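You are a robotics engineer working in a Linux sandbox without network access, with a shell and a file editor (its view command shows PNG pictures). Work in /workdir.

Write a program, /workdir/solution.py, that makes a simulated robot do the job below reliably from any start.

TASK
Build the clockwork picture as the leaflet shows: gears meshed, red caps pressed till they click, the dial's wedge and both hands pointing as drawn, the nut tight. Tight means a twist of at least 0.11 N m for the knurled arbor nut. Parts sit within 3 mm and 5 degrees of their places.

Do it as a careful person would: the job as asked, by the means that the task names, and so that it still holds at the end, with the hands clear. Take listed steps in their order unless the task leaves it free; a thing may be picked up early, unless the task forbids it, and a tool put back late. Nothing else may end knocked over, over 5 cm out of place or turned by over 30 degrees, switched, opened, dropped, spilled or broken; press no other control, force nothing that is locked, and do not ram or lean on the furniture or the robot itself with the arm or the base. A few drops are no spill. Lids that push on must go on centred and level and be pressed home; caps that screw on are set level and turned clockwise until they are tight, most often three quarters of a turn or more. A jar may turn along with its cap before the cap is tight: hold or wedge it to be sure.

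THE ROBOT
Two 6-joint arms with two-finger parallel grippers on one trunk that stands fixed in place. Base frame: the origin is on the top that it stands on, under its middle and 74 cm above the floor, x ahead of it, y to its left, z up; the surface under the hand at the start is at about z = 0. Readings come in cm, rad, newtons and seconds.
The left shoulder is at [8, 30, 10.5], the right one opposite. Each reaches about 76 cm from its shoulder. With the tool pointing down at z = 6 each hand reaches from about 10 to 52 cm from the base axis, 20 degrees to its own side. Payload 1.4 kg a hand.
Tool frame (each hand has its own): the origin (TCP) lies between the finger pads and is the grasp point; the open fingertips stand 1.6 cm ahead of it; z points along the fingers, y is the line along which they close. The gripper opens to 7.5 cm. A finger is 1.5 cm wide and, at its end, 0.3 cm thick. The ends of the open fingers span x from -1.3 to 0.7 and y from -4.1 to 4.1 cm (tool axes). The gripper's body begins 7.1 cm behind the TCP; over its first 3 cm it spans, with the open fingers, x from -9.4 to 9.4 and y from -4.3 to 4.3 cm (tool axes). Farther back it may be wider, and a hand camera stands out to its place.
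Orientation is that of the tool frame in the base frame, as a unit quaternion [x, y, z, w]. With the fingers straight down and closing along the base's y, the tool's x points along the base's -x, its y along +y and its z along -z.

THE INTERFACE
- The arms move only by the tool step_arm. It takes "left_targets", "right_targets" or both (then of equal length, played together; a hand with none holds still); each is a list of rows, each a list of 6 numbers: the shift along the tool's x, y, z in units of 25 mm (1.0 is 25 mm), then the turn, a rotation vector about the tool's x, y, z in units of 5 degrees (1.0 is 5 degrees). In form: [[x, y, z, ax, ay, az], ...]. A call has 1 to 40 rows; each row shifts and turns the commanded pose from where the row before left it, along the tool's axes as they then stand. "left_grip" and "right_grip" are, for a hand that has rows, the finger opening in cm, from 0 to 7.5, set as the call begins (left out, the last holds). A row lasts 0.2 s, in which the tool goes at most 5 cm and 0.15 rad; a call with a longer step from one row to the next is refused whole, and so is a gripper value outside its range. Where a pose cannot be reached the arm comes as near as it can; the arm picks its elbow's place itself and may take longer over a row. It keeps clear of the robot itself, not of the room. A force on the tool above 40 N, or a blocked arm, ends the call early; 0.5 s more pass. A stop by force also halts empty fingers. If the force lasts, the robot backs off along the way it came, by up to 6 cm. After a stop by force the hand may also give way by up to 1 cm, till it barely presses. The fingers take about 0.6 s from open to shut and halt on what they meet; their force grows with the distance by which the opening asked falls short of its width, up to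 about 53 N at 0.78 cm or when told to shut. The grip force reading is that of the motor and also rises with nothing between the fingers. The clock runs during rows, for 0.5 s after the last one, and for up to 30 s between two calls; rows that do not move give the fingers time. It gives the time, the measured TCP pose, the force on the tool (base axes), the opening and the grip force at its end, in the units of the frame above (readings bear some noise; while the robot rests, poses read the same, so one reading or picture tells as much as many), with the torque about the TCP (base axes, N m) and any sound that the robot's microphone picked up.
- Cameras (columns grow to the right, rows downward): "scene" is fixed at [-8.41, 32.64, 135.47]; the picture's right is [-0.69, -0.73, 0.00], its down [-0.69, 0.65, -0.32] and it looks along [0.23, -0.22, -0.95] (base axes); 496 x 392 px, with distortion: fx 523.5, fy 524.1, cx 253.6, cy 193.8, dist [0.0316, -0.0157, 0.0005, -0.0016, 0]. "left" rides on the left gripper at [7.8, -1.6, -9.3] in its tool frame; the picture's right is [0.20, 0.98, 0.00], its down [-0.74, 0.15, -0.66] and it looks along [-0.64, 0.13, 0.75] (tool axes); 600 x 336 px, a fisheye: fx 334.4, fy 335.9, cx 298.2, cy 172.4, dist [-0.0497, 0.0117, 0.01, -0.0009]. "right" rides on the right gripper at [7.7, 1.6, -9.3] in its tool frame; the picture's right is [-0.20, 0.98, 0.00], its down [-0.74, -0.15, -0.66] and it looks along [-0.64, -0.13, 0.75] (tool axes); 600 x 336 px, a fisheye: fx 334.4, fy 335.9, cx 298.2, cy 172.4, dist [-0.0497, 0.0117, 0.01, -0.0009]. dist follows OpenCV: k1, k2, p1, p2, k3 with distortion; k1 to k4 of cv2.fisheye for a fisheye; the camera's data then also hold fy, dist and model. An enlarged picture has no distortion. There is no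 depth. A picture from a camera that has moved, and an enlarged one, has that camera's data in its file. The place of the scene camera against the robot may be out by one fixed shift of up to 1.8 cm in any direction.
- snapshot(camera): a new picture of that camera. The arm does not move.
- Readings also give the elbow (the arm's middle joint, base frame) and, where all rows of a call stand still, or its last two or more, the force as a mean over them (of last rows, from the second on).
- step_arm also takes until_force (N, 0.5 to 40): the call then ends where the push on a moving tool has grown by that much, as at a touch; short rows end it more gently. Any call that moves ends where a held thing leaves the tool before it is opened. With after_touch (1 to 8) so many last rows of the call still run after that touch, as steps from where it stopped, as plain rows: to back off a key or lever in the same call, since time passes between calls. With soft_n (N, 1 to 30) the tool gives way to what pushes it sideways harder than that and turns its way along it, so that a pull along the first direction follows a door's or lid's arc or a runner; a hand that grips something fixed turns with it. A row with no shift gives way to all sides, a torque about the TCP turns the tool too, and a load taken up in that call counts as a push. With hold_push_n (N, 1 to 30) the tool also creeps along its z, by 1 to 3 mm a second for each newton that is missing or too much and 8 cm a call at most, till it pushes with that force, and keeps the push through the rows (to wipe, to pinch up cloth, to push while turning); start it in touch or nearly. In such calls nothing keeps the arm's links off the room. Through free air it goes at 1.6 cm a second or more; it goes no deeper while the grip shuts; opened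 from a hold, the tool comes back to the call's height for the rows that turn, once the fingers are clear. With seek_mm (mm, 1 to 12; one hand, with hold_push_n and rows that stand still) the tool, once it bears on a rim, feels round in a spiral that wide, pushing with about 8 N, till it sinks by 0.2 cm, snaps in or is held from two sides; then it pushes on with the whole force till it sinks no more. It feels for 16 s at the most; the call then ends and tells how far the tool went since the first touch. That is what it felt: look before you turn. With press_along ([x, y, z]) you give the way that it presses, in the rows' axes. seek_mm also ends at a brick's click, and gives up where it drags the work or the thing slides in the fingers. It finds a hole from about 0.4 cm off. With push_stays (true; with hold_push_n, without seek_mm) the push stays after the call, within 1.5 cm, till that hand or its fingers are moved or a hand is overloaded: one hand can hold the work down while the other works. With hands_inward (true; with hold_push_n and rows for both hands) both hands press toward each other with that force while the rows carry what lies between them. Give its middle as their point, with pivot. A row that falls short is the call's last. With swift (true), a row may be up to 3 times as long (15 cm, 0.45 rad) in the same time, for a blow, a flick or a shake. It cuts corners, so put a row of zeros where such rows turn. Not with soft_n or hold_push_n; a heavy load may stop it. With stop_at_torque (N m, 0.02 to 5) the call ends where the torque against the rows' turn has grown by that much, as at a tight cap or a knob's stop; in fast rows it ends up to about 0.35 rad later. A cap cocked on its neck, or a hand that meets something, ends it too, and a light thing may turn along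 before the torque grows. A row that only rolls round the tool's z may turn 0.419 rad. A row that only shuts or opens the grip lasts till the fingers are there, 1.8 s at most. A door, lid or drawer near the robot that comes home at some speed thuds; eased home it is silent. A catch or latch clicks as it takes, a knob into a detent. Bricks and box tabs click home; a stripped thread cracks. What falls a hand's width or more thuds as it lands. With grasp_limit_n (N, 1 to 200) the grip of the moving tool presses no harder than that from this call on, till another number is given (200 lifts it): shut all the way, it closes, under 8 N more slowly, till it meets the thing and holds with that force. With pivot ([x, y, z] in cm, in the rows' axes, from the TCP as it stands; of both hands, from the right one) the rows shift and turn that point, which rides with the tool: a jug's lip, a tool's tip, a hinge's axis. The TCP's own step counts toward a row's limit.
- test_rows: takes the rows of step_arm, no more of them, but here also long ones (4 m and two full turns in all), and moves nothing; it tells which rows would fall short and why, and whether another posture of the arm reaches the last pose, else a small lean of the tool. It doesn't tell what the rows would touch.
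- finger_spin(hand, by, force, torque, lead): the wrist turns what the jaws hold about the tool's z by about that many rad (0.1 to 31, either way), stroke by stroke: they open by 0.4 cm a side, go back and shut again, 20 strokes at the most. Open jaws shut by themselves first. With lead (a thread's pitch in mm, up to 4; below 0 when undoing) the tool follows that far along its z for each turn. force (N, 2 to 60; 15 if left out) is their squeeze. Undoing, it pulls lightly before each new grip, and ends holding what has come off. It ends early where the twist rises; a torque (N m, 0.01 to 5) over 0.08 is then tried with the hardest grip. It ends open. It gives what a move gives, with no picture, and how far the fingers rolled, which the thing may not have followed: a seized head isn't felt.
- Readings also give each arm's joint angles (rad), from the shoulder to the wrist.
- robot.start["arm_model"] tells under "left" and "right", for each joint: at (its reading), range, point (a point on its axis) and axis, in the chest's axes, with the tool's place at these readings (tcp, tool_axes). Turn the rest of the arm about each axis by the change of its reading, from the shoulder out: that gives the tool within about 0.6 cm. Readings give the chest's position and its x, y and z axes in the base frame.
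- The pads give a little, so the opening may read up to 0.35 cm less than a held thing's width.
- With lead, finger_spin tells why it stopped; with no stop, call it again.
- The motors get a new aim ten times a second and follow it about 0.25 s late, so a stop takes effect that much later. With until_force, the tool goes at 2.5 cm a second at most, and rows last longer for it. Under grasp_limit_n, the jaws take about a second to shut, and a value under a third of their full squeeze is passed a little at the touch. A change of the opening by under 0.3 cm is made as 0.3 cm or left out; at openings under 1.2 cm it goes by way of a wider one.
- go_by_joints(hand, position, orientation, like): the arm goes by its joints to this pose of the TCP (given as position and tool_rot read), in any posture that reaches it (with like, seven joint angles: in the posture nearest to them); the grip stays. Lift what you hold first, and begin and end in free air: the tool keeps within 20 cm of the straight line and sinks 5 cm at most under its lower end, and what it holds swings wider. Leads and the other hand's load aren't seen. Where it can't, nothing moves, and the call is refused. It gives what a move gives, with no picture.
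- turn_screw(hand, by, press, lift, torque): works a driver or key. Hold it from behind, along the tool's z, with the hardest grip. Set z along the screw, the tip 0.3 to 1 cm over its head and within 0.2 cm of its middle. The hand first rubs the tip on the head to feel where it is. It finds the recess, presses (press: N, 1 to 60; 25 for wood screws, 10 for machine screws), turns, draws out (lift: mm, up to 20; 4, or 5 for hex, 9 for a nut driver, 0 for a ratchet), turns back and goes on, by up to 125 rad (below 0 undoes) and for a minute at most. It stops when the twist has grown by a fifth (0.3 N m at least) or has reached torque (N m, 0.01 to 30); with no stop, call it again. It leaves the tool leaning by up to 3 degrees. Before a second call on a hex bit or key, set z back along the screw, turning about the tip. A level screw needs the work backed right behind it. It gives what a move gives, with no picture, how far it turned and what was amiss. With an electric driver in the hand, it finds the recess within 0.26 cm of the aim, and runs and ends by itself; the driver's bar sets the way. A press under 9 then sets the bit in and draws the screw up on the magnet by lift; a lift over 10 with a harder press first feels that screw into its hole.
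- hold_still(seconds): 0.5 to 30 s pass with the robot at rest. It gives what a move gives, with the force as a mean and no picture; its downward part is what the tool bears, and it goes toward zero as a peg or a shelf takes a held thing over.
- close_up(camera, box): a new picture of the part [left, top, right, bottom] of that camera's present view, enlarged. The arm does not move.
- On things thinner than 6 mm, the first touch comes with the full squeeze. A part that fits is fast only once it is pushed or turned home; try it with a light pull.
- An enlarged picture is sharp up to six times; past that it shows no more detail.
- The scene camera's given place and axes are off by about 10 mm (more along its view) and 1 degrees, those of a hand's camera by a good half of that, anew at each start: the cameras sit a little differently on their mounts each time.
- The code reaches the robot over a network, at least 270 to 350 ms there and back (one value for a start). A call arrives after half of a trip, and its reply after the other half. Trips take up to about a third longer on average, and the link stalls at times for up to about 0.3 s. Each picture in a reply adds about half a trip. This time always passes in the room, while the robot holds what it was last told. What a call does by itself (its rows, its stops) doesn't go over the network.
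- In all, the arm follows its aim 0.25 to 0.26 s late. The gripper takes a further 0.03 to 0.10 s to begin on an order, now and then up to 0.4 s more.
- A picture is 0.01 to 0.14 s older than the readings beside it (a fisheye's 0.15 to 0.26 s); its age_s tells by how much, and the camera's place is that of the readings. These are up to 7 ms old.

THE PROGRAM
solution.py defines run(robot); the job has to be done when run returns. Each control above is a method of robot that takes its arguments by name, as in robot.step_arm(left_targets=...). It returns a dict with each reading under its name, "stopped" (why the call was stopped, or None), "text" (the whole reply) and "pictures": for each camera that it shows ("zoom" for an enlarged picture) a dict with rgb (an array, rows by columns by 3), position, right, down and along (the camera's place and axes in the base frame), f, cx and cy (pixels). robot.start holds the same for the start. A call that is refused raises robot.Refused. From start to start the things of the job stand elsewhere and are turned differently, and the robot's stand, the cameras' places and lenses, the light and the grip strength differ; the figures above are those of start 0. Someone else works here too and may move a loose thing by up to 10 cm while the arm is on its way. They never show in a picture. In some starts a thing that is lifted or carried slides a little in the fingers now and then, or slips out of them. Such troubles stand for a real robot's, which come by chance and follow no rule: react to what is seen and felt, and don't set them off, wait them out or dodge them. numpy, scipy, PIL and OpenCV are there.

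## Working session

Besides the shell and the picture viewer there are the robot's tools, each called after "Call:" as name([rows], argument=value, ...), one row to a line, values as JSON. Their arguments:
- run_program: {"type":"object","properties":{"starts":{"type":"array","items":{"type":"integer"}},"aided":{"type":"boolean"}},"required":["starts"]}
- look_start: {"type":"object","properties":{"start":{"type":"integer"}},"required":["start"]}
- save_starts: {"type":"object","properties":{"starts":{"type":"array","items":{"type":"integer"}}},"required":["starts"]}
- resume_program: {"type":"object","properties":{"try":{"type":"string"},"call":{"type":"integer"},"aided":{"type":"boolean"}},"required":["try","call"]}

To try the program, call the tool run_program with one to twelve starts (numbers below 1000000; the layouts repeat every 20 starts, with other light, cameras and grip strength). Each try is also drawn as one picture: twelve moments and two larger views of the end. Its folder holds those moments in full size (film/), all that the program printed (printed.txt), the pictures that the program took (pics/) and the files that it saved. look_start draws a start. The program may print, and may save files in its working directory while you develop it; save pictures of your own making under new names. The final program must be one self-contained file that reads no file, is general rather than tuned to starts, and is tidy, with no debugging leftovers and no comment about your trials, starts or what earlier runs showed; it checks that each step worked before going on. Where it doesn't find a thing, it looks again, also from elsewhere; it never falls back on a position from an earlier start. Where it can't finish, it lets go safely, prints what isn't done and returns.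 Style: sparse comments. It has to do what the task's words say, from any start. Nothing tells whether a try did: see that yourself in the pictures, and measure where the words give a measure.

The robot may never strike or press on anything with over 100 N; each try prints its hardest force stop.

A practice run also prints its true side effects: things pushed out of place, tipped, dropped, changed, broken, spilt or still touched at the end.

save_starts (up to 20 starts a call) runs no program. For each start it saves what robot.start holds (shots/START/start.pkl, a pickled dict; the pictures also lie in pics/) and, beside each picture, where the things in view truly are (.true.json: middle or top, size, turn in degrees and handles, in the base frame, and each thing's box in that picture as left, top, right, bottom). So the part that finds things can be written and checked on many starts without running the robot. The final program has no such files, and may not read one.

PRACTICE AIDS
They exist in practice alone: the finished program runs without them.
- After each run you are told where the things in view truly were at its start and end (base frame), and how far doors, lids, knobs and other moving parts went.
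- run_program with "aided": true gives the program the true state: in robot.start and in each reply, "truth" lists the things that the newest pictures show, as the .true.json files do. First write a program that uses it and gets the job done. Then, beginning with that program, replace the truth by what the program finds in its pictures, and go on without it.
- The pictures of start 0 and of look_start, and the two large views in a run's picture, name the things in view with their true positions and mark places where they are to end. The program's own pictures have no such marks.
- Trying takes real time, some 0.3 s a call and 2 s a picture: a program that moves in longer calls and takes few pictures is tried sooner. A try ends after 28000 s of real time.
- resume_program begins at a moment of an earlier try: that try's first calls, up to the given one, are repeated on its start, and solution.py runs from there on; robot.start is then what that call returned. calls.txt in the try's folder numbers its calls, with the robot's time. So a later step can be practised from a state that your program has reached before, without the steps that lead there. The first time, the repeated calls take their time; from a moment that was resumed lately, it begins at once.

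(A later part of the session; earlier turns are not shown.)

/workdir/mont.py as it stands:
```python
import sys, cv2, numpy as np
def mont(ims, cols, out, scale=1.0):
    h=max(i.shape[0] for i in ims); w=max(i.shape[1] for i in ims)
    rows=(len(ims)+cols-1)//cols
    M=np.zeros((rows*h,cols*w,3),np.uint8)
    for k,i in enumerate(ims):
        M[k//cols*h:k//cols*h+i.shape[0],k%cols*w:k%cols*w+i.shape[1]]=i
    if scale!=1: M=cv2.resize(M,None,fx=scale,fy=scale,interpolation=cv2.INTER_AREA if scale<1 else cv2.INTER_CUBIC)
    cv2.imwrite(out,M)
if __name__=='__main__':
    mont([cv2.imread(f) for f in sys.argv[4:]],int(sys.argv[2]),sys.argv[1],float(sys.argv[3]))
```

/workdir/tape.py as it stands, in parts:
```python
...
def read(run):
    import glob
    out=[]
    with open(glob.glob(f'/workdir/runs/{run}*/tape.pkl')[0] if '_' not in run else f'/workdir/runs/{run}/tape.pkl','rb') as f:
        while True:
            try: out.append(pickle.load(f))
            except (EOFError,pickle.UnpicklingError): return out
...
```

```bash
cd /workdir && cat src/search.py; cat src/geo.py
```

```text
from arm import *

CELL = 0.125


def ramp(x, low, high):
    return np.clip((x - low) / (high - low), 0, 1)


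def disc(radius):
    n = int(radius / CELL)
    return (np.hypot(*np.mgrid[-n:n + 1, -n:n + 1]) <= radius / CELL).astype(np.float32)


class Overview:
    """A wide picture laid flat on the table, with maps of the colours that mark the parts."""

    def __init__(self, arm, height=1.2):
        self.view, self.eye, self.hidden = arm.picture(WIDE), arm.eye, screen(arm.solids())
        middle, steps = self.eye[:2, 3] + 14 * unit(self.eye[:2, 2]), np.arange(-30, 30, CELL)
        self.grid = np.stack(np.broadcast_arrays(middle[0] + steps[None], middle[1] + steps[:, None], height), -1)
        P = apply(inv(self.eye), self.grid)
        uv = self.view.project(P)
        covered = self.hidden(P[2::4, 2::4].reshape(-1, 3)).reshape(len(steps) // 4, -1)
        covered = cv2.resize(cv2.dilate(covered.astype(np.uint8), np.ones((3, 3), np.uint8)), P.shape[1::-1]) > 0
        self.seen = self.view.inside(uv) & (P[..., 2] > 5) & ~covered
        self.near = self.seen & arm.sees(P) & (norm(P, axis=-1) < 40)
        rgb = self.view.sample(uv) + 4
        sample = rgb[self.seen][::11]
        warmth = np.log(sample[:, 0] / sample[:, 2])
        grey = sample[:, 1] > 0.6 * np.median(sample[:, 1])
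        grey &= warmth >= min(-0.1, np.quantile(warmth[grey], 0.9))
        grey &= warmth <= np.quantile(warmth[grey], 0.3)
        arm.white = np.median(sample[grey] / sample[grey][:, 1:2], axis=0) ** 0.8
        r, g, b = np.moveaxis(rgb / arm.white, -1, 0)
        small = cv2.resize(np.clip(rgb.max(-1), 0, 255).astype(np.uint8), None, fx=0.25, fy=0.25)
        level = rgb.max(-1) / (cv2.resize(cv2.medianBlur(small, 17), P.shape[1::-1]) + 1.0)
        redness, yellowness = (r - g) / (r + g), (g - b) / (g + b)
        cue = {"red": ramp(redness, 0.25, 0.4) * ramp(-yellowness, -0.3, -0.18),
               "copper": ramp(redness, 0.13, 0.22) * ramp(yellowness, 0.08, 0.18),
               "yellow": ramp(yellowness, 0.27, 0.42) * ramp(-redness, -0.27, -0.2),
               "blue": ramp((b - r) / (b + r), 0.05, 0.2) * ramp((b - g) / (b + g), 0.0, 0.05),
               "green": ramp(-redness, 0.06, 0.14) * ramp(yellowness, -0.06, -0.02)}
        plain = 1 - np.max(list(cue.values()), axis=0)
        cue["dark"] = ramp(-level, -0.68, -0.5) * plain
        gx, gy = (cv2.Sobel(rgb, cv2.CV_32F, a, 1 - a, scale=0.125) for a in (1, 0))
        tensor = np.dstack([(gx * gx).sum(2), (gy * gy).sum(2), (gx * gy).sum(2)])
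        tensor /= tensor[..., :1] + tensor[..., 1:2] + (3 + 0.06 * rgb.mean(2, keepdims=True)) ** 2
        self.edgy = tensor[..., 0] + tensor[..., 1] > 0.35
        xx, yy, xy = np.moveaxis(cv2.GaussianBlur(tensor * self.seen[..., None], (0, 0), 0.6 / CELL), -1, 0)
        busy = (xx + yy) / 2 - np.hypot((xx - yy) / 2, xy)
        cue["busy"] = ramp(busy, 0.015, 0.05)
        cue["pale"] = cue["busy"] * ramp(level, 0.55, 0.7) * plain * ramp(-yellowness, -0.16, -0.08)
        self.cue = {name: (m * self.seen).astype(np.float32) for name, m in cue.items()}

    def spots(self, kind, colour, least):
        """Places that stand out from their surroundings as this kind of part would, the best first."""
        radius = kind.radius if kind.large else kind.width / 2
        inner, near, outer = disc(radius), disc(1.15 * radius + 0.5), disc(1.4 * radius + 1.3)
        outer -= np.pad(near, (len(outer) - len(near)) // 2)
        inner = np.pad(inner, (len(outer) - len(inner)) // 2)
        score = cv2.filter2D(self.cue[colour], -1, inner / inner.sum() - 1.5 * outer / outer.sum())
        peaks = np.argwhere((score > least) & (score >= cv2.dilate(score, np.ones((13, 13), np.uint8))) & self.near)
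        out = []
        for i, j in sorted(peaks, key=lambda ij: -score[tuple(ij)]):
            if all(norm(self.grid[i, j] - p) > 2 * radius for p in out):
                out.append(self.grid[i, j])
        return out

    def floor(self):
        """For each square centimetre in view: how far the surface round it is plain, or -1 if it is cloth."""
        cloth = cv2.blur(self.cue["yellow"] + self.cue["blue"], (9, 9)) > 0.4
        room = cv2.distanceTransform((self.seen & ~self.edgy & ~cloth).astype(np.uint8), cv2.DIST_L2, 3) * CELL
        whole = cv2.distanceTransform(self.seen.astype(np.uint8), cv2.DIST_L2, 3) * CELL > 2
        room, take = np.where(cloth, -1, room)[::4, ::4], (self.near & whole)[::4, ::4]
        return dict(zip(map(tuple, self.grid[::4, ::4][take, :2].round().astype(int).tolist()), room[take]))

    def slate(self):
        """The best fit of the slate, in the camera frame."""
        vote = cv2.resize(1.7 * self.cue["green"] - 0.7 * self.seen.astype(np.float32), None, fx=0.25, fy=0.25,
                          interpolation=cv2.INTER_AREA)
        guesses = []
        for yaw in np.arange(0, np.pi, 6 * DEG):
            stencil = np.zeros((71, 71), np.float32)
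            corners = box(*FACE) @ rot_z(yaw)[:2, :2].T / (4 * CELL) + 35
            cv2.fillPoly(stencil, [np.round(corners * 16).astype(np.int32)], 1, shift=4)
            score = cv2.filter2D(vote, -1, stencil / stencil.sum(), borderType=cv2.BORDER_CONSTANT)
            i, j = np.unravel_index(score.argmax(), score.shape)
            guesses.append((score[i, j], frame(rot_z(yaw), [*self.grid[4 * i + 2, 4 * j + 2, :2], SLATE_TOP])))
        best = Fit(np.eye(4))
        for score, guess in sorted(guesses, key=lambda g: -g[0])[:8]:
            if score > 0.08 and best.score < 0.6:
                T = inv(self.eye) @ guess
                prior = T, np.diag([1, 1, 1, 300, 300, 300])
                T = fit(self.view, SLATE_BORDER, T, (40, 30, 16, 8, 4), self.hidden, prior).T
                for turn in (0, np.pi):
                    found = fit(self.view, SLATE, T @ frame(rot_z(turn)), (4, 3, 2), self.hidden, limit=900)
                    best = best_of(best, found)
        return best


def has_colour(arm, view, kind, T):
    """Whether a small part, fitted at the pose T of the camera frame, shows the colour of its kind."""
    if kind.large:
        return True
    rim = apply(T, [0, 0, kind.height / 2]) + ring(0.38 * kind.width, 24) @ np.eye(2, 3)
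    r, g, b = np.median(view.sample(view.project(rim)) + 4, axis=0) / arm.white
    dark = max(r, g, b) < 0.75 * np.quantile(((view.fine[::4, ::4] + 4) / arm.white).max(-1), 0.9)
    return {"red": r > 1.55 * g, "yellow": g > 1.5 * b, "blue": b > 1.4 * r,
            "dark": dark and 0.5 * r < b < 1.35 * r}[kind.colour]


def postures(kind):
    """The ways that a part may lie, as groups of rotations, the likeliest group first."""
    def leaning(tilt, n):
        return [rot([*axis, 0]) for axis in ring(tilt * DEG, n)]

    if kind is CAP:
        return [[np.eye(3), DOWN] + leaning(22, 6) + leaning(90, 36) + leaning(150, 12)]
    step = 15 * DEG if kind.period > np.pi and kind is not DIAL else min(0.26 / kind.radius, kind.period / 3)
    yaws = [rot_z(a) for a in np.arange(0, kind.period, step)]
    tilts = [leaning(9, 6), leaning(17, 10)] if kind.large else [leaning(17, 6), leaning(32, 10)]
    return [[tilt @ yaw for tilt in group for yaw in yaws] for group in [[np.eye(3)]] + tilts]


def refine(view, kind, seeds, hidden, keep, prior=None):
    pixel = view.f / seeds[0].T[2, 3]
    reaches = np.maximum(pixel * np.array([0.16, 0.1, 0.06, 0.04, 0.04 if kind is CAP else 0.025]), [4, 3, 3, 2, 2])
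    return best_of(*(fit(view, kind.shape, seed.T, reaches, hidden, prior) for seed in leading(seeds, keep)))


def locate(view, kind, eye, middle, radius, hidden, sure=0.62):
    """The best fit, in the camera frame, of a part that lies anyhow near the given point."""
    P = apply(inv(eye), middle)
    edges, best = view.edge_map(P[2]), Fit(frame(p=P))
    depths = (-0.9, 0, 0.9) if kind.large and kind is not DIAL else (0,)
    for group in postures(kind):
        seeds = [edges.search(kind.shape, frame(R, P + d * unit(P) - R[:, 2] * kind.height / 2), radius, hidden)
                 for R in eye[:3, :3].T @ np.array(group) for d in depths]
        found = refine(view, kind, seeds, hidden, 12 if kind is CAP else 4)
        if abs((eye @ found.T)[2, 3] - middle[2]) < 3:
            best = best_of(best, found)
        if best.score > sure:
            break
    return best


def track(view, kind, T, radius, hidden):
    """The best fit of a part that lies nearly at the pose T of the camera frame."""
    edges = view.edge_map(T[2, 3])
    seeds = [edges.search(kind.shape, shifted(T, d * unit(T[:3, 3])), radius, hidden) for d in (-0.3, 0, 0.3)]
    return best_of(refine(view, kind, seeds, hidden, 1), refine(view, kind, [Fit(T)], hidden, 1))
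import contextlib
import itertools
import weakref

import cv2
from devlog import log, extra
import numpy as np
from scipy.spatial import ConvexHull
from scipy.spatial.transform import Rotation

UP = np.array([0.0, 0.0, 1.0])
DOWN = np.diag([-1.0, 1.0, -1.0])
DEG = np.pi / 180
norm = np.linalg.norm


def unit(v):
    return v / (norm(v, axis=-1, keepdims=True) + 1e-12)


def wrap(a, period=2 * np.pi):
    return (a + period / 2) % period - period / 2


def rot(v):
    return cv2.Rodrigues(np.asarray(v, float))[0]


def rotvec(R):
    return Rotation.from_matrix(R).as_rotvec()


def rot_z(a):
    return rot([0, 0, a])


def angle(a, b):
    return np.arctan2(norm(np.cross(a, b)), a @ b)


def turn_onto(a, b):
    axis = np.cross(a, b)
    if norm(axis) < 1e-9:
        axis = np.cross(a, [0.6, 0.8, 0.0])
    return rot(unit(axis) * angle(a, b))


def frame(R=None, p=(0, 0, 0)):
    T = np.eye(4)
    if R is not None:
        T[:3, :3] = R
    T[:3, 3] = p
    return T


def inv(T):
    return frame(T[:3, :3].T, -T[:3, :3].T @ T[:3, 3])


def apply(T, X):
    return np.asarray(X, float) @ T[:3, :3].T + T[:3, 3]


def shifted(T, d):
    return frame(T[:3, :3], T[:3, 3] + d)


def turned(T, R, about):
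    return frame(R @ T[:3, :3], about + R @ (T[:3, 3] - about))


def gap(A, B):
    return norm(A[:3, 3] - B[:3, 3]), norm(rotvec(A[:3, :3].T @ B[:3, :3]))


def heading(v):
    return np.arctan2(v[1], v[0])


def off_line(points, a, b):
    """The distance, seen from above, of points from the line between a and b."""
    p, d = (points - a)[..., :2], (b - a)[..., :2]
    return norm(p - d * np.clip((p * d).sum(-1) / (d * d).sum(-1), 0, 1)[..., None], axis=-1)


def ring(r, n, phase=0.0):
    a = phase + np.arange(n) * 2 * np.pi / n
    return r * np.c_[np.cos(a), np.sin(a)]


def box(w, h, at=(0, 0)):
    return np.array([[-w, -h], [w, -h], [w, h], [-w, h]]) / 2 + at
```

```bash
cd /workdir && awk '$1>=240' runs/021_start8009/log.txt | grep -v "surprise\|^cap:" | cut -c1-200 | awk '($1>=246 && $1<=252) || $1>=290' | grep -v "scan\|wide" | head -170
```

```text
blue gear: the blue gear is not where it was
246    step left 6 [35.19 12.55 4.95] F [1.39 -0.76 13.35] 1.47  heard: snap t=412
246 SNAP snap
247    step left 4 [35.30 12.45 4.42] F [-0.03 0.17 3.09] 2.57   t=414
248    step left 5 [35.42 12.42 6.70] F [-1.50 1.10 -1.40] 2.57   t=416
248 ===== cap
248 choose cap [(131, 'l', False), (103, 'r', False)]
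249    step left 15 [26.06 36.36 13.04] F [1.09 0.33 0.54] 2.57   t=420
250    step right 17 [44.62 -10.76 6.00] F [0.70 0.80 0.90] 2.63   t=424
251 look cap 0.79 102.67 [45.15 -10.64 0.75] [-0.22 0.20 0.42] 33.43
251 choose cap [(1075, 'l', False), (1069, 'r', False)]
251 SETBACK the cap is out of reach 
251 choose cap [(61, 'r', False), (11, 'r', True)]
252    step right 12 [40.17 -21.05 5.89] F [-0.10 0.30 1.40] 2.63   t=428
290 sight 0.91 385.24 0.04
291 free 0.88 [-0.02 -0.01 1.67] [0.06 -0.77]
291 load cap 0.88 61.48 [-0.01 -0.02 1.68] d [0.01 0.00 -0.02] [-0.00 -0.00 0.00] axis [-0.15 -0.00]
291 off [0.03 -0.05 0.12] [-0.09 0.04 -0.17]
291 PECK cap 0 [0.03 -0.05 0.12] 
292    step right 6 [28.32 7.46 4.88] F [2.22 0.30 12.85] 1.48  heard: snap t=488
292 SNAP snap
293    step right 4 [28.22 7.37 4.16] F [0.08 -0.83 2.32] 2.58   t=490
294    step right 5 [28.30 7.40 6.44] F [-0.20 -0.50 -1.30] 2.58   t=491
294 ===== cap
295    step right 11 [25.25 -9.29 14.14] F [1.06 0.36 0.82] 0.00   t=494
301 choose cap [(133, 'l', False), (105, 'r', False)]
302    step right 16 [45.08 -11.52 5.50] F [-0.50 0.10 0.70] 2.81   t=503
303 look cap 0.78 101.14 [45.21 -10.78 0.65] [-0.52 0.16 0.57] 33.54
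303 choose cap [(1075, 'l', False), (1070, 'r', False)]
303 SETBACK the cap is out of reach 
304    step right 16 [29.12 -9.21 13.83] F [1.71 0.56 0.57] 0.00   t=508
311 choose cap [(1066, 'l', False), (1065, 'r', False)]
311 SETBACK the cap is out of reach 
312    step right 4 [25.06 -9.49 13.98] F [0.42 0.28 0.35] 0.00   t=514
318    step right 5 [30.07 -16.08 13.93] F [0.26 -0.33 -0.64] 0.00   t=519
323 choose cap [(119, 'l', False), (103, 'r', False)]
324    step right 18 [44.71 -10.75 5.72] F [2.20 0.80 0.30] 2.81   t=527
325 look cap 0.78 100.99 [45.17 -10.61 0.71] [-0.20 0.29 0.57] 33.15
325 choose cap [(1075, 'l', False), (1070, 'r', False)]
325 SETBACK the cap is out of reach 
326    step right 15 [29.06 -9.18 13.91] F [1.55 0.63 0.63] 0.00   t=532
333 choose cap [(194, 'l', False), (188, 'r', False)]
334    step right 16 [42.69 -11.41 4.66] F [-1.20 -0.10 0.10] 2.81   t=541
335 look cap 0.51 64.77 [45.26 -10.74 0.50] [0.03 0.09 0.41] 153.04
343 SETBACK the cap is not where it was 
344    step right 17 [28.88 -9.02 13.85] F [0.91 0.64 0.09] 0.00   t=551
351 choose cap [(1066, 'l', False), (105, 'r', False)]
352    step right 15 [45.07 -10.99 5.77] F [-1.10 -0.70 -0.40] 2.81   t=560
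353 look cap 0.78 101.77 [45.16 -10.76 0.68] [-0.30 0.01 0.46] 33.88
353 choose cap [(1077, 'l', False), (1071, 'r', False)]
353 SETBACK the cap is out of reach 
354    step right 16 [28.90 -8.92 13.66] F [1.24 0.51 0.66] 0.00   t=565
361 choose cap [(1066, 'l', False), (105, 'r', False)]
362    step right 15 [45.06 -11.05 5.84] F [-3.00 -1.20 0.00] 2.81   t=575
363 look cap 0.79 102.25 [45.14 -10.76 0.67] [-0.33 0.01 0.45] 33.98
363 choose cap [(1075, 'l', False), (1069, 'r', False)]
363 SETBACK the cap is out of reach 
364    step right 16 [29.11 -8.96 13.83] F [1.58 0.27 0.16] 0.00   t=579
371 choose cap [(1068, 'l', False), (1067, 'r', False)]
371 SETBACK the cap is out of reach 
372    step right 4 [25.00 -9.59 14.21] F [0.93 0.91 0.45] 0.00   t=586
377 choose cap [(158, 'l', False), (106, 'r', False)]
378    step right 16 [45.20 -11.45 5.61] F [2.10 1.90 -0.30] 2.81   t=594
379 look cap 0.78 102.11 [45.17 -10.77 0.70] [-0.42 0.02 0.48] 33.68
379 choose cap [(1074, 'l', False), (1069, 'r', False)]
379 SETBACK the cap is out of reach 
380    step right 16 [28.92 -8.85 13.91] F [1.19 0.74 0.52] 0.00   t=598
387 choose cap [(195, 'l', False), (189, 'r', False)]
388    step right 16 [42.75 -11.42 4.83] F [-0.40 -0.50 0.30] 2.81   t=607
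389 look cap 0.52 67.95 [45.22 -10.68 0.49] [-0.01 0.19 0.42] 152.59
397 SETBACK the cap is not where it was 
398    step right 17 [28.94 -8.97 13.77] F [1.09 0.41 0.48] 0.00   t=618
405 choose cap [(134, 'l', False), (104, 'r', False)]
406    step right 15 [44.89 -11.09 5.90] F [-0.70 0.80 1.50] 2.81   t=627
407 look cap 0.79 102.32 [45.15 -10.78 0.65] [-0.27 0.05 0.44] 33.67
407 choose cap [(1075, 'l', False), (1070, 'r', False)]
407 SETBACK the cap is out of reach 
408    step right 16 [29.01 -8.97 13.70] F [1.10 0.67 0.51] 0.00   t=632
415 choose cap [(196, 'l', False), (189, 'r', False)]
416    step right 17 [42.80 -12.33 4.96] F [0.00 0.10 1.40] 2.81   t=641
417 look cap 0.54 66.91 [45.22 -10.72 0.46] [0.00 0.10 0.33] 153.64
424 SETBACK the cap is not where it was 
425    step right 18 [28.82 -8.84 13.68] F [0.13 0.00 -0.37] 0.00   t=651
432 choose cap [(1067, 'l', False), (1066, 'r', False)]
432 SETBACK the cap is out of reach 
433    step right 4 [25.06 -9.49 13.95] F [1.03 0.68 0.29] 0.00   t=658
440    step right 5 [30.33 -15.95 14.09] F [0.11 -0.21 -0.43] 0.00   t=665
446 choose cap [(129, 'l', False), (104, 'r', False)]
447    step right 17 [44.37 -10.88 5.59] F [1.90 0.50 -0.80] 2.81   t=674
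448 look cap 0.77 100.63 [45.15 -10.59 0.70] [-0.14 0.19 0.50] 32.92
448 choose cap [(1074, 'l', False), (1069, 'r', False)]
448 SETBACK the cap is out of reach 
449    step right 15 [29.10 -8.97 13.81] F [0.96 0.74 0.64] 0.00   t=678
456 choose cap [(196, 'l', False), (188, 'r', False)]
457    step right 17 [42.76 -11.75 4.97] F [0.10 -0.10 0.60] 2.81   t=688
458 look cap 0.55 66.26 [45.22 -10.74 0.48] [0.02 0.05 0.38] 152.96
465 choose cap [(208, 'l', False), (195, 'r', False)]
466    step right 5 [43.58 -11.10 2.99] F [-1.30 -0.50 -0.20] 2.81   t=696
467 look cap 0.55 69.10 [45.07 -10.61 0.53] [-0.13 0.13 0.01] 146.64
468    step right 7 [44.48 -10.82 2.19] F [0.10 -0.10 1.80] 2.81 stopped in row 7 (right hand): touch  t=699
469    step right 2 [44.45 -10.81 2.24] F [0.20 0.40 -0.40] 2.81   t=700
469 grasp miss [-0.11 -0.07 -0.54] 0.65
470    step right 4 [44.37 -10.82 2.28] F [1.45 0.74 -0.16] 1.43   t=702
471    step right 4 [43.62 -11.13 3.78] F [2.10 0.40 -0.20] 1.43   t=703
472 free 0.57 [-0.36 0.02 1.34] [49.91 1.00]
472 load cap 0.57 46.55 [-0.35 0.05 1.32] d [0.05 0.05 -0.16] [-0.00 0.00 0.00] axis [49.78 0.00]
472 halfway 119.69 2476 81.92 [23.16 0.96 2.12 -1.03 0.45 0.27]
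473    step right 16 [19.60 -10.88 8.77] F [-0.20 -0.33 0.59] 1.43   t=709
475 free 0.54 [-0.31 -0.01 1.28] [50.15 1.30]
475 load cap 0.54 43.76 [-0.29 0.10 1.23] d [0.06 0.05 -0.09] [-0.00 0.00 0.00] axis [49.78 0.00]
475 halfway 119.69 2476 81.03 [23.12 0.96 2.01 -1.03 0.45 0.27]
476    step right 5 [19.09 -11.16 3.56] F [0.30 1.20 0.30] 1.43   t=712
477    step right 12 [18.88 -11.12 2.25] F [-1.30 -0.60 -0.30] 1.43 stopped in row 11 (right hand): touch  t=716
478    step right 4 [18.92 -11.07 2.22] F [0.30 0.11 -0.42] 2.63   t=717
479    step right 5 [18.99 -11.04 4.55] F [0.90 0.10 -0.50] 2.63   t=719
479 FAILED cap
480    step right 14 [26.18 -36.02 13.26] F [0.94 -0.34 0.46] 2.63   t=723
Not done: cap, dial, hour hand, minute hand, nut
```

```bash
cd /workdir && cat truth.py | head -40; cat tape.py | head -60; cat pics.py | head -40; ls runs/021_start8009 | head; ls runs/021_start8009/pics | wc -l; grep -n "scan cap" runs/021_start8009/log.txt | head -12 | cut -c1-160
```

```text
import json,pickle
def things(s):
    T={}
    for c in ['scene','left','right']:
        for t in json.load(open(f'/workdir/shots/{s}/pics/000_{c}.true.json'))['things']:
            k=(t['name'],tuple(t['centre']))
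            if k not in T: T[k]=t
    return list(T.values())
import pickle,time,sys,cv2,numpy as np
def pack(r):
    r=dict(r)
    if 'pictures' in r: r['pictures']={k:{**p,'rgb':cv2.imencode('.png',p['rgb'],[cv2.IMWRITE_PNG_COMPRESSION,1])[1]} for k,p in r['pictures'].items()}
    return r
def unpack(r):
    r=dict(r)
    if 'pictures' in r: r['pictures']={k:{**p,'rgb':cv2.imdecode(p['rgb'],cv2.IMREAD_COLOR)} for k,p in r['pictures'].items()}
    return r
class Tape:
    def __init__(s,robot):
        s.robot=robot; s.start=robot.start; s.Refused=robot.Refused; s.f=open('tape.pkl','wb'); s.n=0; s.last=robot.start; s.truth=robot.start.get('truth')
        pickle.dump(('start',{},pack(s.start)),s.f)
    def __getattr__(s,name):
        def call(**kw):
            try: r=getattr(s.robot,name)(**kw)
            except s.Refused as e:
                pickle.dump((name,kw,{'refused':str(e)}),s.f); s.n+=1; raise
            s.n+=1; s.last=r; s.truth=r.get('truth',s.truth); pickle.dump((name,kw,pack(r)),s.f); s.f.flush(); return r
        return call
def read(run):
    import glob
    out=[]
    with open(glob.glob(f'/workdir/runs/{run}*/tape.pkl')[0] if '_' not in run else f'/workdir/runs/{run}/tape.pkl','rb') as f:
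        while True:
            try: out.append(pickle.load(f))
            except (EOFError,pickle.UnpicklingError): return out
class Done(BaseException): pass
class Replay:
    class Refused(Exception): pass
    def __init__(s,run,stop=10**9):
        s.calls=read(run); s.start=unpack(s.calls[0][2]); s.n=0; s.stop=stop; s.truth=s.start.get('truth'); s.last=s.start
    def __getattr__(s,name):
        def call(**kw):
            s.n+=1
            if s.n>=len(s.calls) or s.n>s.stop: raise Done('end')
            if s.calls[s.n][0]!=name: raise Done(f'diverged at {s.n}: {name} vs {s.calls[s.n][0]}')
            r=s.calls[s.n][2]
            if 'refused' in r: raise s.Refused(r['refused'])
            s.last=r; s.truth=r.get('truth',s.truth); return unpack(r)
        return call
import sys; sys.path[:0]=['/workdir','/workdir/src']
from tape import *
from mont import mont
ims=[];cache={}
for a in sys.argv[3:]:
    run,ns=a.split(':')
    if run not in cache: cache={run:read(run)}
    for n in ns.split(','):
        r=unpack(cache[run][int(n)][2]); im=r['pictures']['zoom']['rgb'][...,::-1].copy()
        cv2.putText(im,run+':'+n,(5,20),0,.6,(0,0,255),2); ims.append(im)
mont(ims,int(sys.argv[1]),'v/a.png',float(sys.argv[2]))
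calls.txt
film
film.png
log.txt
pics
printed.txt
solution.py
src
tape.pkl
606
72:42 scan cap [44.31 -10.54 1.20] 0.51 96.90 [45.91 -10.89 0.56] 149.24
73:43 scan cap [36.81 -9.04 1.20] 0.84 110.60 [37.38 -9.21 -0.31] 1.06
77:46 scan cap [40.01 -20.74 1.20] 0.86 113.33 [40.15 -20.95 0.19] 0.82
78:47 scan cap [44.51 -10.62 1.20] 0.61 80.53 [45.12 -10.97 -0.31] 23.84
79:48 scan cap [41.51 -13.24 1.20] 0.86 114.07 [41.55 -13.29 0.16] 1.81
87:56 scan cap [37.38 -36.36 1.20] 0.81 107.49 [37.41 -36.45 0.21] 1.12
470:297 scan cap [44.43 -10.56 1.20] 0.56 72.38 [45.49 -11.09 -0.56] 24.37
471:298 scan cap [44.43 0.69 1.20] 0.55 65.24 [45.54 0.21 -0.82] 87.98
472:299 scan cap [25.43 -13.19 1.20] 0.28 33.37 [25.16 -13.19 2.60] 81.94
473:300 scan cap [52.55 -5.19 1.20] 0.63 73.91 [53.10 -5.95 -0.72] 36.00
474:301 scan cap [31.05 -28.56 1.20] 0.69 50.73 [30.29 -25.35 4.15] 8.79
482:306 scan cap [44.40 -10.45 1.20] 0.84 108.66 [45.05 -10.86 -0.32] 32.39
```

```bash
cd /workdir && python - <<'E'
import sys; sys.path[:0]=['/workdir','/workdir/src']
from tape import *
c=read('021_start8009')
for t in c[0][2]['truth']: 
    print({k:v for k,v in t.items() if k in('name','centre','size','turn','yaw','tilt','top')})
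seen=None
for i,(n,kw,r) in enumerate(c):
    for t in r.get('truth',[]) or []:
        if 'cap' in t['name'] and abs(t['centre'][0]-45)<2 and abs(t['centre'][1]+10.7)<2:
            if seen!=t['centre']: print(i,t); seen=t['centre']
E
python pics.py 4 0.5 021_start8009:42,47,251,303,335,467,472,475
```

```text
{'name': 'painted slate with axles', 'centre': [31.5, 6.5, 2.6], 'size': [27.0, 17.0, 5.2], 'yaw': -175.0, 'tilt': 0}
{'name': 'brass gear wheel', 'centre': [41.1, 41.4, 1.4], 'size': [7.1, 7.1, 1.6], 'yaw': -123.0, 'tilt': 0}
{'name': 'silver gear wheel', 'centre': [29.3, 34.0, 1.4], 'size': [4.1, 4.1, 1.6], 'yaw': -90.0, 'tilt': 0}
{'name': 'copper gear wheel', 'centre': [35.6, 26.1, 1.4], 'size': [5.9, 5.8, 1.6], 'yaw': 167.0, 'tilt': 0}
{'name': 'black gear wheel', 'centre': [29.0, 46.5, 1.4], 'size': [3.5, 3.4, 1.6], 'yaw': -47.0, 'tilt': 0}
{'name': 'blue gear wheel', 'centre': [12.6, 40.6, 0.8], 'size': [5.0, 5.0, 1.6], 'yaw': -3.0, 'tilt': 0}
{'name': 'clock dial', 'centre': [30.3, -17.2, 1.1], 'size': [5.8, 5.8, 0.9], 'yaw': 81.0, 'tilt': 0}
{'name': 'black hour hand', 'centre': [36.2, -27.9, 1.1], 'size': [1.8, 3.2, 0.9], 'yaw': -35.0, 'tilt': 0}
{'name': 'blue minute hand', 'centre': [42.9, -27.0, 1.1], 'size': [1.8, 3.6, 0.9], 'yaw': -119.0, 'tilt': 0}
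{'name': 'red axle cap', 'centre': [39.1, -22.7, 1.3], 'size': [1.6, 1.6, 1.4], 'yaw': -131.0, 'tilt': 0}
{'name': 'red axle cap', 'centre': [36.9, -10.8, 0.7], 'size': [1.6, 1.6, 1.4], 'yaw': 175.0, 'tilt': 0}
{'name': 'red axle cap', 'centre': [35.7, -37.8, 1.3], 'size': [1.6, 1.6, 1.4], 'yaw': 144.0, 'tilt': 0}
{'name': 'red axle cap', 'centre': [44.6, -12.8, 1.0], 'size': [1.6, 1.6, 1.4], 'yaw': 172.0, 'tilt': 33}
{'name': 'red axle cap', 'centre': [40.8, -15.1, 1.3], 'size': [1.6, 1.6, 1.4], 'yaw': -20.0, 'tilt': 0}
{'name': 'knurled arbor nut', 'centre': [30.9, -30.8, 1.2], 'size': [2.5, 2.5, 1.2], 'yaw': 69.0, 'tilt': 0}
{'name': 'gear wheel board', 'centre': [34.5, 34.5, 0.3], 'size': [25.0, 19.0, 0.6], 'yaw': -90.0, 'tilt': 0}
```

View /workdir/v/a.png

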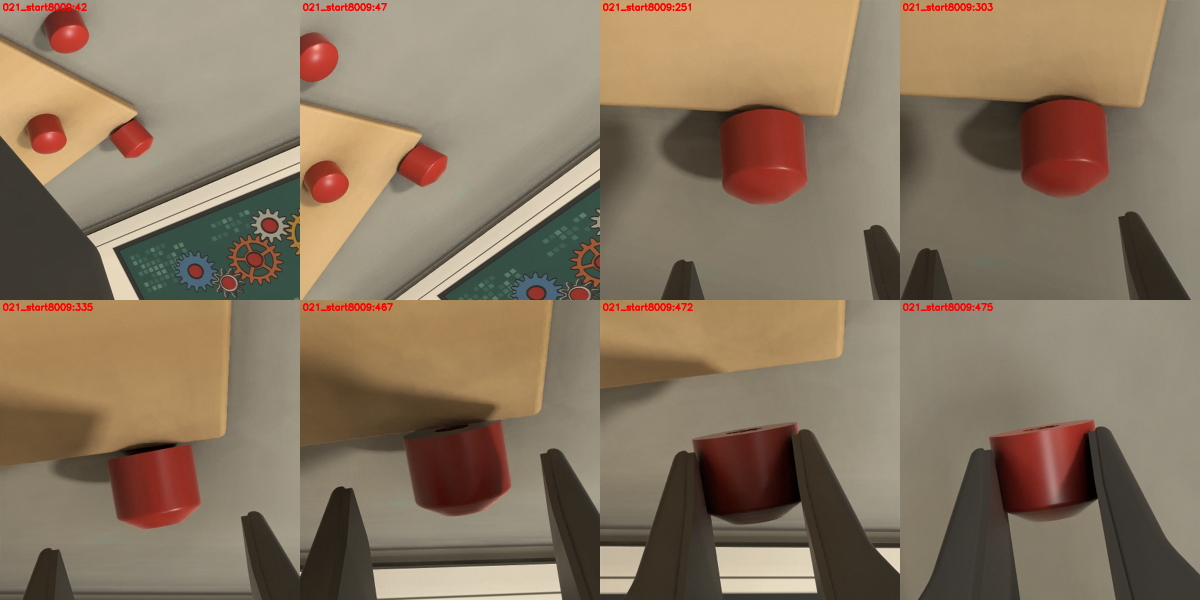

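```bash
cd /workdir && awk '$1>=374 && $1<=470' runs/021_start8007/log.txt | grep -v "surprise\|^minute" | cut -c1-190 | head -130
```

```text
374 on slate hour hand 0.69 110.21 [9.15 4.30 0.79] [-0.00 -0.05 -0.11] [-0.28 -1.69 0.38]
374 ===== minute hand
374 choose minute hand [(83, 'r', False), (44, 'r', True)]
375    step left 19 [25.97 36.15 13.06] F [1.12 0.15 0.58] 2.76   t=656
376    step right 16 [43.64 -12.48 5.60] F [1.00 -0.50 1.50] 3.04   t=660
377 look minute hand 0.73 166.45 [44.56 -13.85 -0.13] [-0.05 -0.31 -0.12] 2.25
377 choose minute hand [(89, 'r', False), (47, 'r', True)]
378    step right 4 [44.22 -13.36 2.93] F [0.00 0.20 -0.20] 3.04   t=663
379 look minute hand 0.73 140.33 [44.50 -13.86 -0.14] [-0.06 -0.01 -0.01] 1.18
380    step right 7 [44.42 -13.63 1.82] F [-1.00 -0.10 2.20] 3.04 stopped in row 6 (right hand): touch  t=666
381    step right 2 [44.40 -13.57 1.90] F [-0.50 -1.20 -0.80] 3.04   t=667
381 grasp miss [-0.01 0.07 -0.57] 0.57
381 SETBACK the fingers do not get round the minute hand 
381 choose minute hand [(83, 'r', False), (57, 'r', True)]
382    step right 28 [44.82 -13.15 5.51] F [-0.30 -0.20 0.10] 3.04   t=674
383 look minute hand 0.85 193.34 [44.49 -13.68 0.09] [-0.01 0.18 0.23] 1.38
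383 choose minute hand [(88, 'r', False), (56, 'r', True)]
384    step right 4 [44.51 -13.00 3.15] F [-0.20 -0.50 1.80] 3.04   t=676
385 look minute hand 0.68 148.88 [44.43 -13.66 0.07] [-0.06 0.02 -0.02] 1.56
386    step right 7 [44.54 -13.19 2.10] F [-1.70 -1.20 -0.70] 3.04 stopped in row 6 (right hand): touch  t=679
387    step right 2 [44.65 -13.16 2.19] F [-0.40 -0.50 -0.90] 3.04   t=680
387 grasp miss [-0.14 -0.11 -0.69] 0.15
387 SETBACK the fingers do not get round the minute hand 
387 choose minute hand [(84, 'r', False), (59, 'r', True)]
388    step right 24 [43.86 -13.06 5.53] F [-0.10 -0.30 -0.20] 3.04   t=686
389 look minute hand 0.68 151.82 [44.57 -13.84 -0.08] [0.14 -0.18 -0.15] 1.04
389 choose minute hand [(85, 'r', False), (60, 'r', True)]
390    step right 4 [44.08 -13.66 3.13] F [0.30 0.80 0.20] 3.04   t=689
391 look minute hand 0.64 131.87 [44.52 -13.79 -0.12] [-0.05 0.05 -0.04] 0.96
392    step right 7 [44.27 -13.63 1.89] F [-0.50 -0.50 -0.30] 3.04 stopped in row 7 (right hand): touch  t=693
393    step right 2 [44.28 -13.62 1.93] F [0.30 0.20 -0.30] 3.04   t=694
393 grasp miss [-0.03 -0.01 -0.58] 0.68
393 SETBACK the fingers do not get round the minute hand 
393 choose minute hand [(85, 'r', False), (86, 'r', True)]
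394    step right 14 [44.49 -13.78 5.43] F [0.00 -0.40 0.80] 3.04   t=698
395 look minute hand 0.72 146.75 [44.44 -13.61 -0.07] [-0.08 0.17 0.05] 2.00
395 choose minute hand [(87, 'r', False), (94, 'r', True)]
396    step right 4 [44.52 -13.40 3.03] F [-0.20 -0.60 0.80] 3.04   t=700
397 look minute hand 0.65 125.68 [44.43 -13.57 -0.11] [-0.01 0.05 -0.03] 1.16
398    step right 7 [44.30 -13.67 1.85] F [-2.60 -0.80 -0.10] 3.04 stopped in row 7 (right hand): touch  t=704
399    step right 2 [44.30 -13.63 1.92] F [-0.60 -0.20 -1.10] 3.04   t=705
399 grasp miss [0.18 -0.05 -0.62] 0.33
399 SETBACK the fingers do not get round the minute hand 
399 choose minute hand [(88, 'r', False), (87, 'r', True)]
400    step right 19 [44.70 -12.72 5.53] F [1.60 1.10 0.50] 3.04   t=710
401 look minute hand 0.84 190.56 [44.50 -13.69 0.13] [0.07 -0.12 0.24] 1.28
401 choose minute hand [(93, 'r', False), (85, 'r', True)]
402    step right 5 [44.71 -12.96 3.22] F [-0.20 0.10 -0.10] 3.04   t=712
403 look minute hand 0.64 134.86 [44.44 -13.77 0.09] [-0.06 -0.08 -0.04] 1.56
404    step right 7 [44.54 -13.49 2.14] F [-2.10 -1.00 -0.50] 3.04 stopped in row 6 (right hand): touch  t=716
405    step right 2 [44.69 -13.39 2.31] F [-2.50 -0.80 0.40] 3.04   t=717
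405 grasp miss [-0.03 -0.09 -0.77] 0.32
405 SETBACK the fingers do not get round the minute hand 
405 choose minute hand [(89, 'r', False), (91, 'r', True)]
406    step right 18 [43.80 -13.15 5.64] F [-1.00 0.30 1.20] 3.04   t=721
407 look minute hand 0.73 163.33 [44.55 -13.72 0.06] [0.11 0.05 -0.03] 1.22
407 choose minute hand [(87, 'r', False), (103, 'r', True)]
408    step right 4 [44.04 -13.23 3.12] F [-2.10 -0.80 0.20] 3.04   t=724
409 look minute hand 0.68 153.41 [44.53 -13.75 0.12] [-0.02 -0.03 0.06] 0.51
410    step right 7 [44.45 -13.70 2.01] F [-0.50 -0.30 2.40] 3.04 stopped in row 7 (right hand): touch  t=727
411    step right 2 [44.46 -13.69 2.12] F [-1.70 0.10 -0.30] 3.04   t=729
411 grasp miss [0.21 0.01 -0.50] 0.47
411 SETBACK the fingers do not get round the minute hand 
411 choose minute hand [(88, 'r', False), (88, 'r', True)]
412    step right 40 [44.42 -13.75 10.38] F [2.80 0.80 1.00] 3.04   t=738
413    step right 5 [44.41 -13.75 5.48] F [0.60 0.10 -0.10] 3.04   t=740
414 look minute hand 0.86 190.77 [44.43 -13.74 -0.17] [-0.10 0.01 -0.29] 1.77
414 choose minute hand [(91, 'r', False), (94, 'r', True)]
415    step right 4 [44.67 -13.59 3.10] F [0.60 -0.10 0.40] 3.04   t=742
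416 look minute hand 0.79 177.15 [44.33 -13.61 -0.19] [-0.11 0.13 -0.02] 1.73
417    step right 7 [44.13 -13.59 1.72] F [-0.70 0.30 -0.40] 3.04 stopped in row 7 (right hand): touch  t=745
418    step right 2 [44.26 -13.56 1.86] F [0.30 0.30 0.00] 3.04   t=746
418 grasp miss [-0.01 -0.09 -0.65] 0.65
418 SETBACK the fingers do not get round the minute hand 
418 choose minute hand [(100, 'r', False), (91, 'r', True)]
419    step right 18 [43.42 -12.93 5.08] F [1.70 1.30 0.60] 3.04   t=751
420 look minute hand 0.69 148.61 [44.49 -13.69 -0.02] [0.16 -0.08 0.17] 0.95
420 choose minute hand [(106, 'r', False), (91, 'r', True)]
421    step right 3 [44.29 -13.46 3.38] F [-0.60 0.60 0.60] 3.04   t=754
422 look minute hand 0.71 156.17 [44.52 -13.78 -0.12] [0.03 -0.10 -0.09] 0.89
423    step right 8 [44.27 -13.60 1.85] F [-0.60 1.30 3.90] 3.04 stopped in row 8 (right hand): touch  t=757
424    step right 2 [44.26 -13.55 1.88] F [-1.10 0.90 1.10] 3.04   t=758
424 grasp miss [0.05 0.05 -0.53] 0.51
424 SETBACK the fingers do not get round the minute hand 
424 choose minute hand [(99, 'r', False), (104, 'r', True)]
425    step right 30 [44.27 -13.05 5.17] F [1.70 1.10 0.20] 3.04   t=765
426 look minute hand 0.77 171.47 [44.54 -13.74 0.18] [0.02 0.04 0.30] 0.44
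426 choose minute hand [(97, 'r', False), (111, 'r', True)]
427    step right 3 [44.36 -13.21 3.45] F [1.00 1.90 0.40] 3.04   t=767
428 look minute hand 0.74 168.14 [44.55 -13.76 0.15] [0.01 -0.02 -0.03] 0.42
429    step right 7 [44.47 -13.58 2.07] F [-1.20 -0.50 -0.60] 3.04 stopped in row 7 (right hand): touch  t=770
430    step right 2 [44.46 -13.57 2.12] F [-1.10 0.00 -0.90] 3.04   t=771
430 grasp miss [0.09 0.02 -0.48] 0.21
430 SETBACK the fingers do not get round the minute hand 
430 choose minute hand [(98, 'r', False), (104, 'r', True)]
431    step right 20 [43.86 -14.49 5.68] F [-0.60 -0.40 0.00] 3.04   t=776
432 look minute hand 0.71 157.23 [44.58 -13.73 -0.09] [0.03 0.03 -0.24] 1.25
432 choose minute hand [(100, 'r', False), (111, 'r', True)]
433    step right 4 [44.09 -13.91 3.11] F [-0.70 -0.50 0.80] 3.04   t=779
434 look minute hand 0.68 147.48 [44.47 -13.51 -0.12] [-0.11 0.21 -0.03] 1.53
435    step right 7 [44.33 -13.61 1.89] F [0.50 -0.10 3.60] 3.04 stopped in row 7 (right hand): touch  t=782
436    step right 2 [44.34 -13.59 1.95] F [-0.40 -0.90 0.00] 3.04   t=784
436 grasp miss [-0.12 -0.00 -0.58] 0.44
436 SETBACK the fingers do not get round the minute hand 
436 choose minute hand [(111, 'r', False), (106, 'r', True)]
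437    step right 23 [43.91 -12.58 5.44] F [0.50 -0.90 0.60] 3.04   t=789
438 look minute hand 0.77 174.58 [44.50 -13.80 -0.15] [0.03 -0.28 -0.03] 2.32
438 choose minute hand [(121, 'r', False), (106, 'r', True)]
439    step right 4 [44.06 -13.22 3.02] F [-1.60 0.30 0.50] 3.04   t=792
440 look minute hand 0.73 139.41 [44.51 -13.86 -0.11] [0.01 -0.07 0.04] 1.15
441    step right 7 [44.44 -13.77 1.79] F [0.80 -0.50 3.90] 3.04 stopped in row 7 (right hand): touch  t=795
442    step right 2 [44.48 -13.78 1.92] F [-1.20 -0.60 -0.70] 3.04   t=796
442 grasp miss [-0.22 -0.01 -0.53] 0.42
442 SETBACK the fingers do not get round the minute hand 
442 choose minute hand [(111, 'r', False), (118, 'r', True)]
443    step right 30 [43.85 -15.66 5.28] F [0.50 1.00 0.30] 3.04   t=803
444 look minute hand 0.87 199.36 [44.59 -13.69 -0.15] [0.08 0.17 -0.03] 1.16
444 choose minute hand [(111, 'r', False), (119, 'r', True)]
445    step right 4 [44.24 -14.43 2.94] F [-0.40 -0.30 -0.10] 3.04   t=806
446 look minute hand 0.84 193.54 [44.42 -13.42 -0.15] [-0.17 0.27 0.00] 1.16
447    step right 7 [44.24 -13.98 1.90] F [0.60 -0.70 3.30] 3.04 stopped in row 7 (right hand): touch  t=808
448    step right 2 [44.23 -14.00 1.95] F [1.00 0.80 0.50] 3.04   t=810
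448 grasp miss [-0.01 -0.03 -0.62] 0.32
448 SETBACK the fingers do not get round the minute hand 
448 choose minute hand [(99, 'l', False), (114, 'r', False), (120, 'r', True)]
449    step right 22 [26.05 -36.25 12.95] F [0.89 -0.48 0.50] 3.04   t=815
450    step left 37 [42.49 -13.67 5.22] F [0.50 -0.10 0.70] 3.06   t=824
451 look minute hand 0.79 166.69 [44.88 -13.71 1.03] [0.47 -0.29 1.18] 1.46
451 choose minute hand [(121, 'r', False), (129, 'r', True)]
452    step left 38 [26.06 36.26 12.97] F [0.80 0.76 0.51] 3.06   t=833
```

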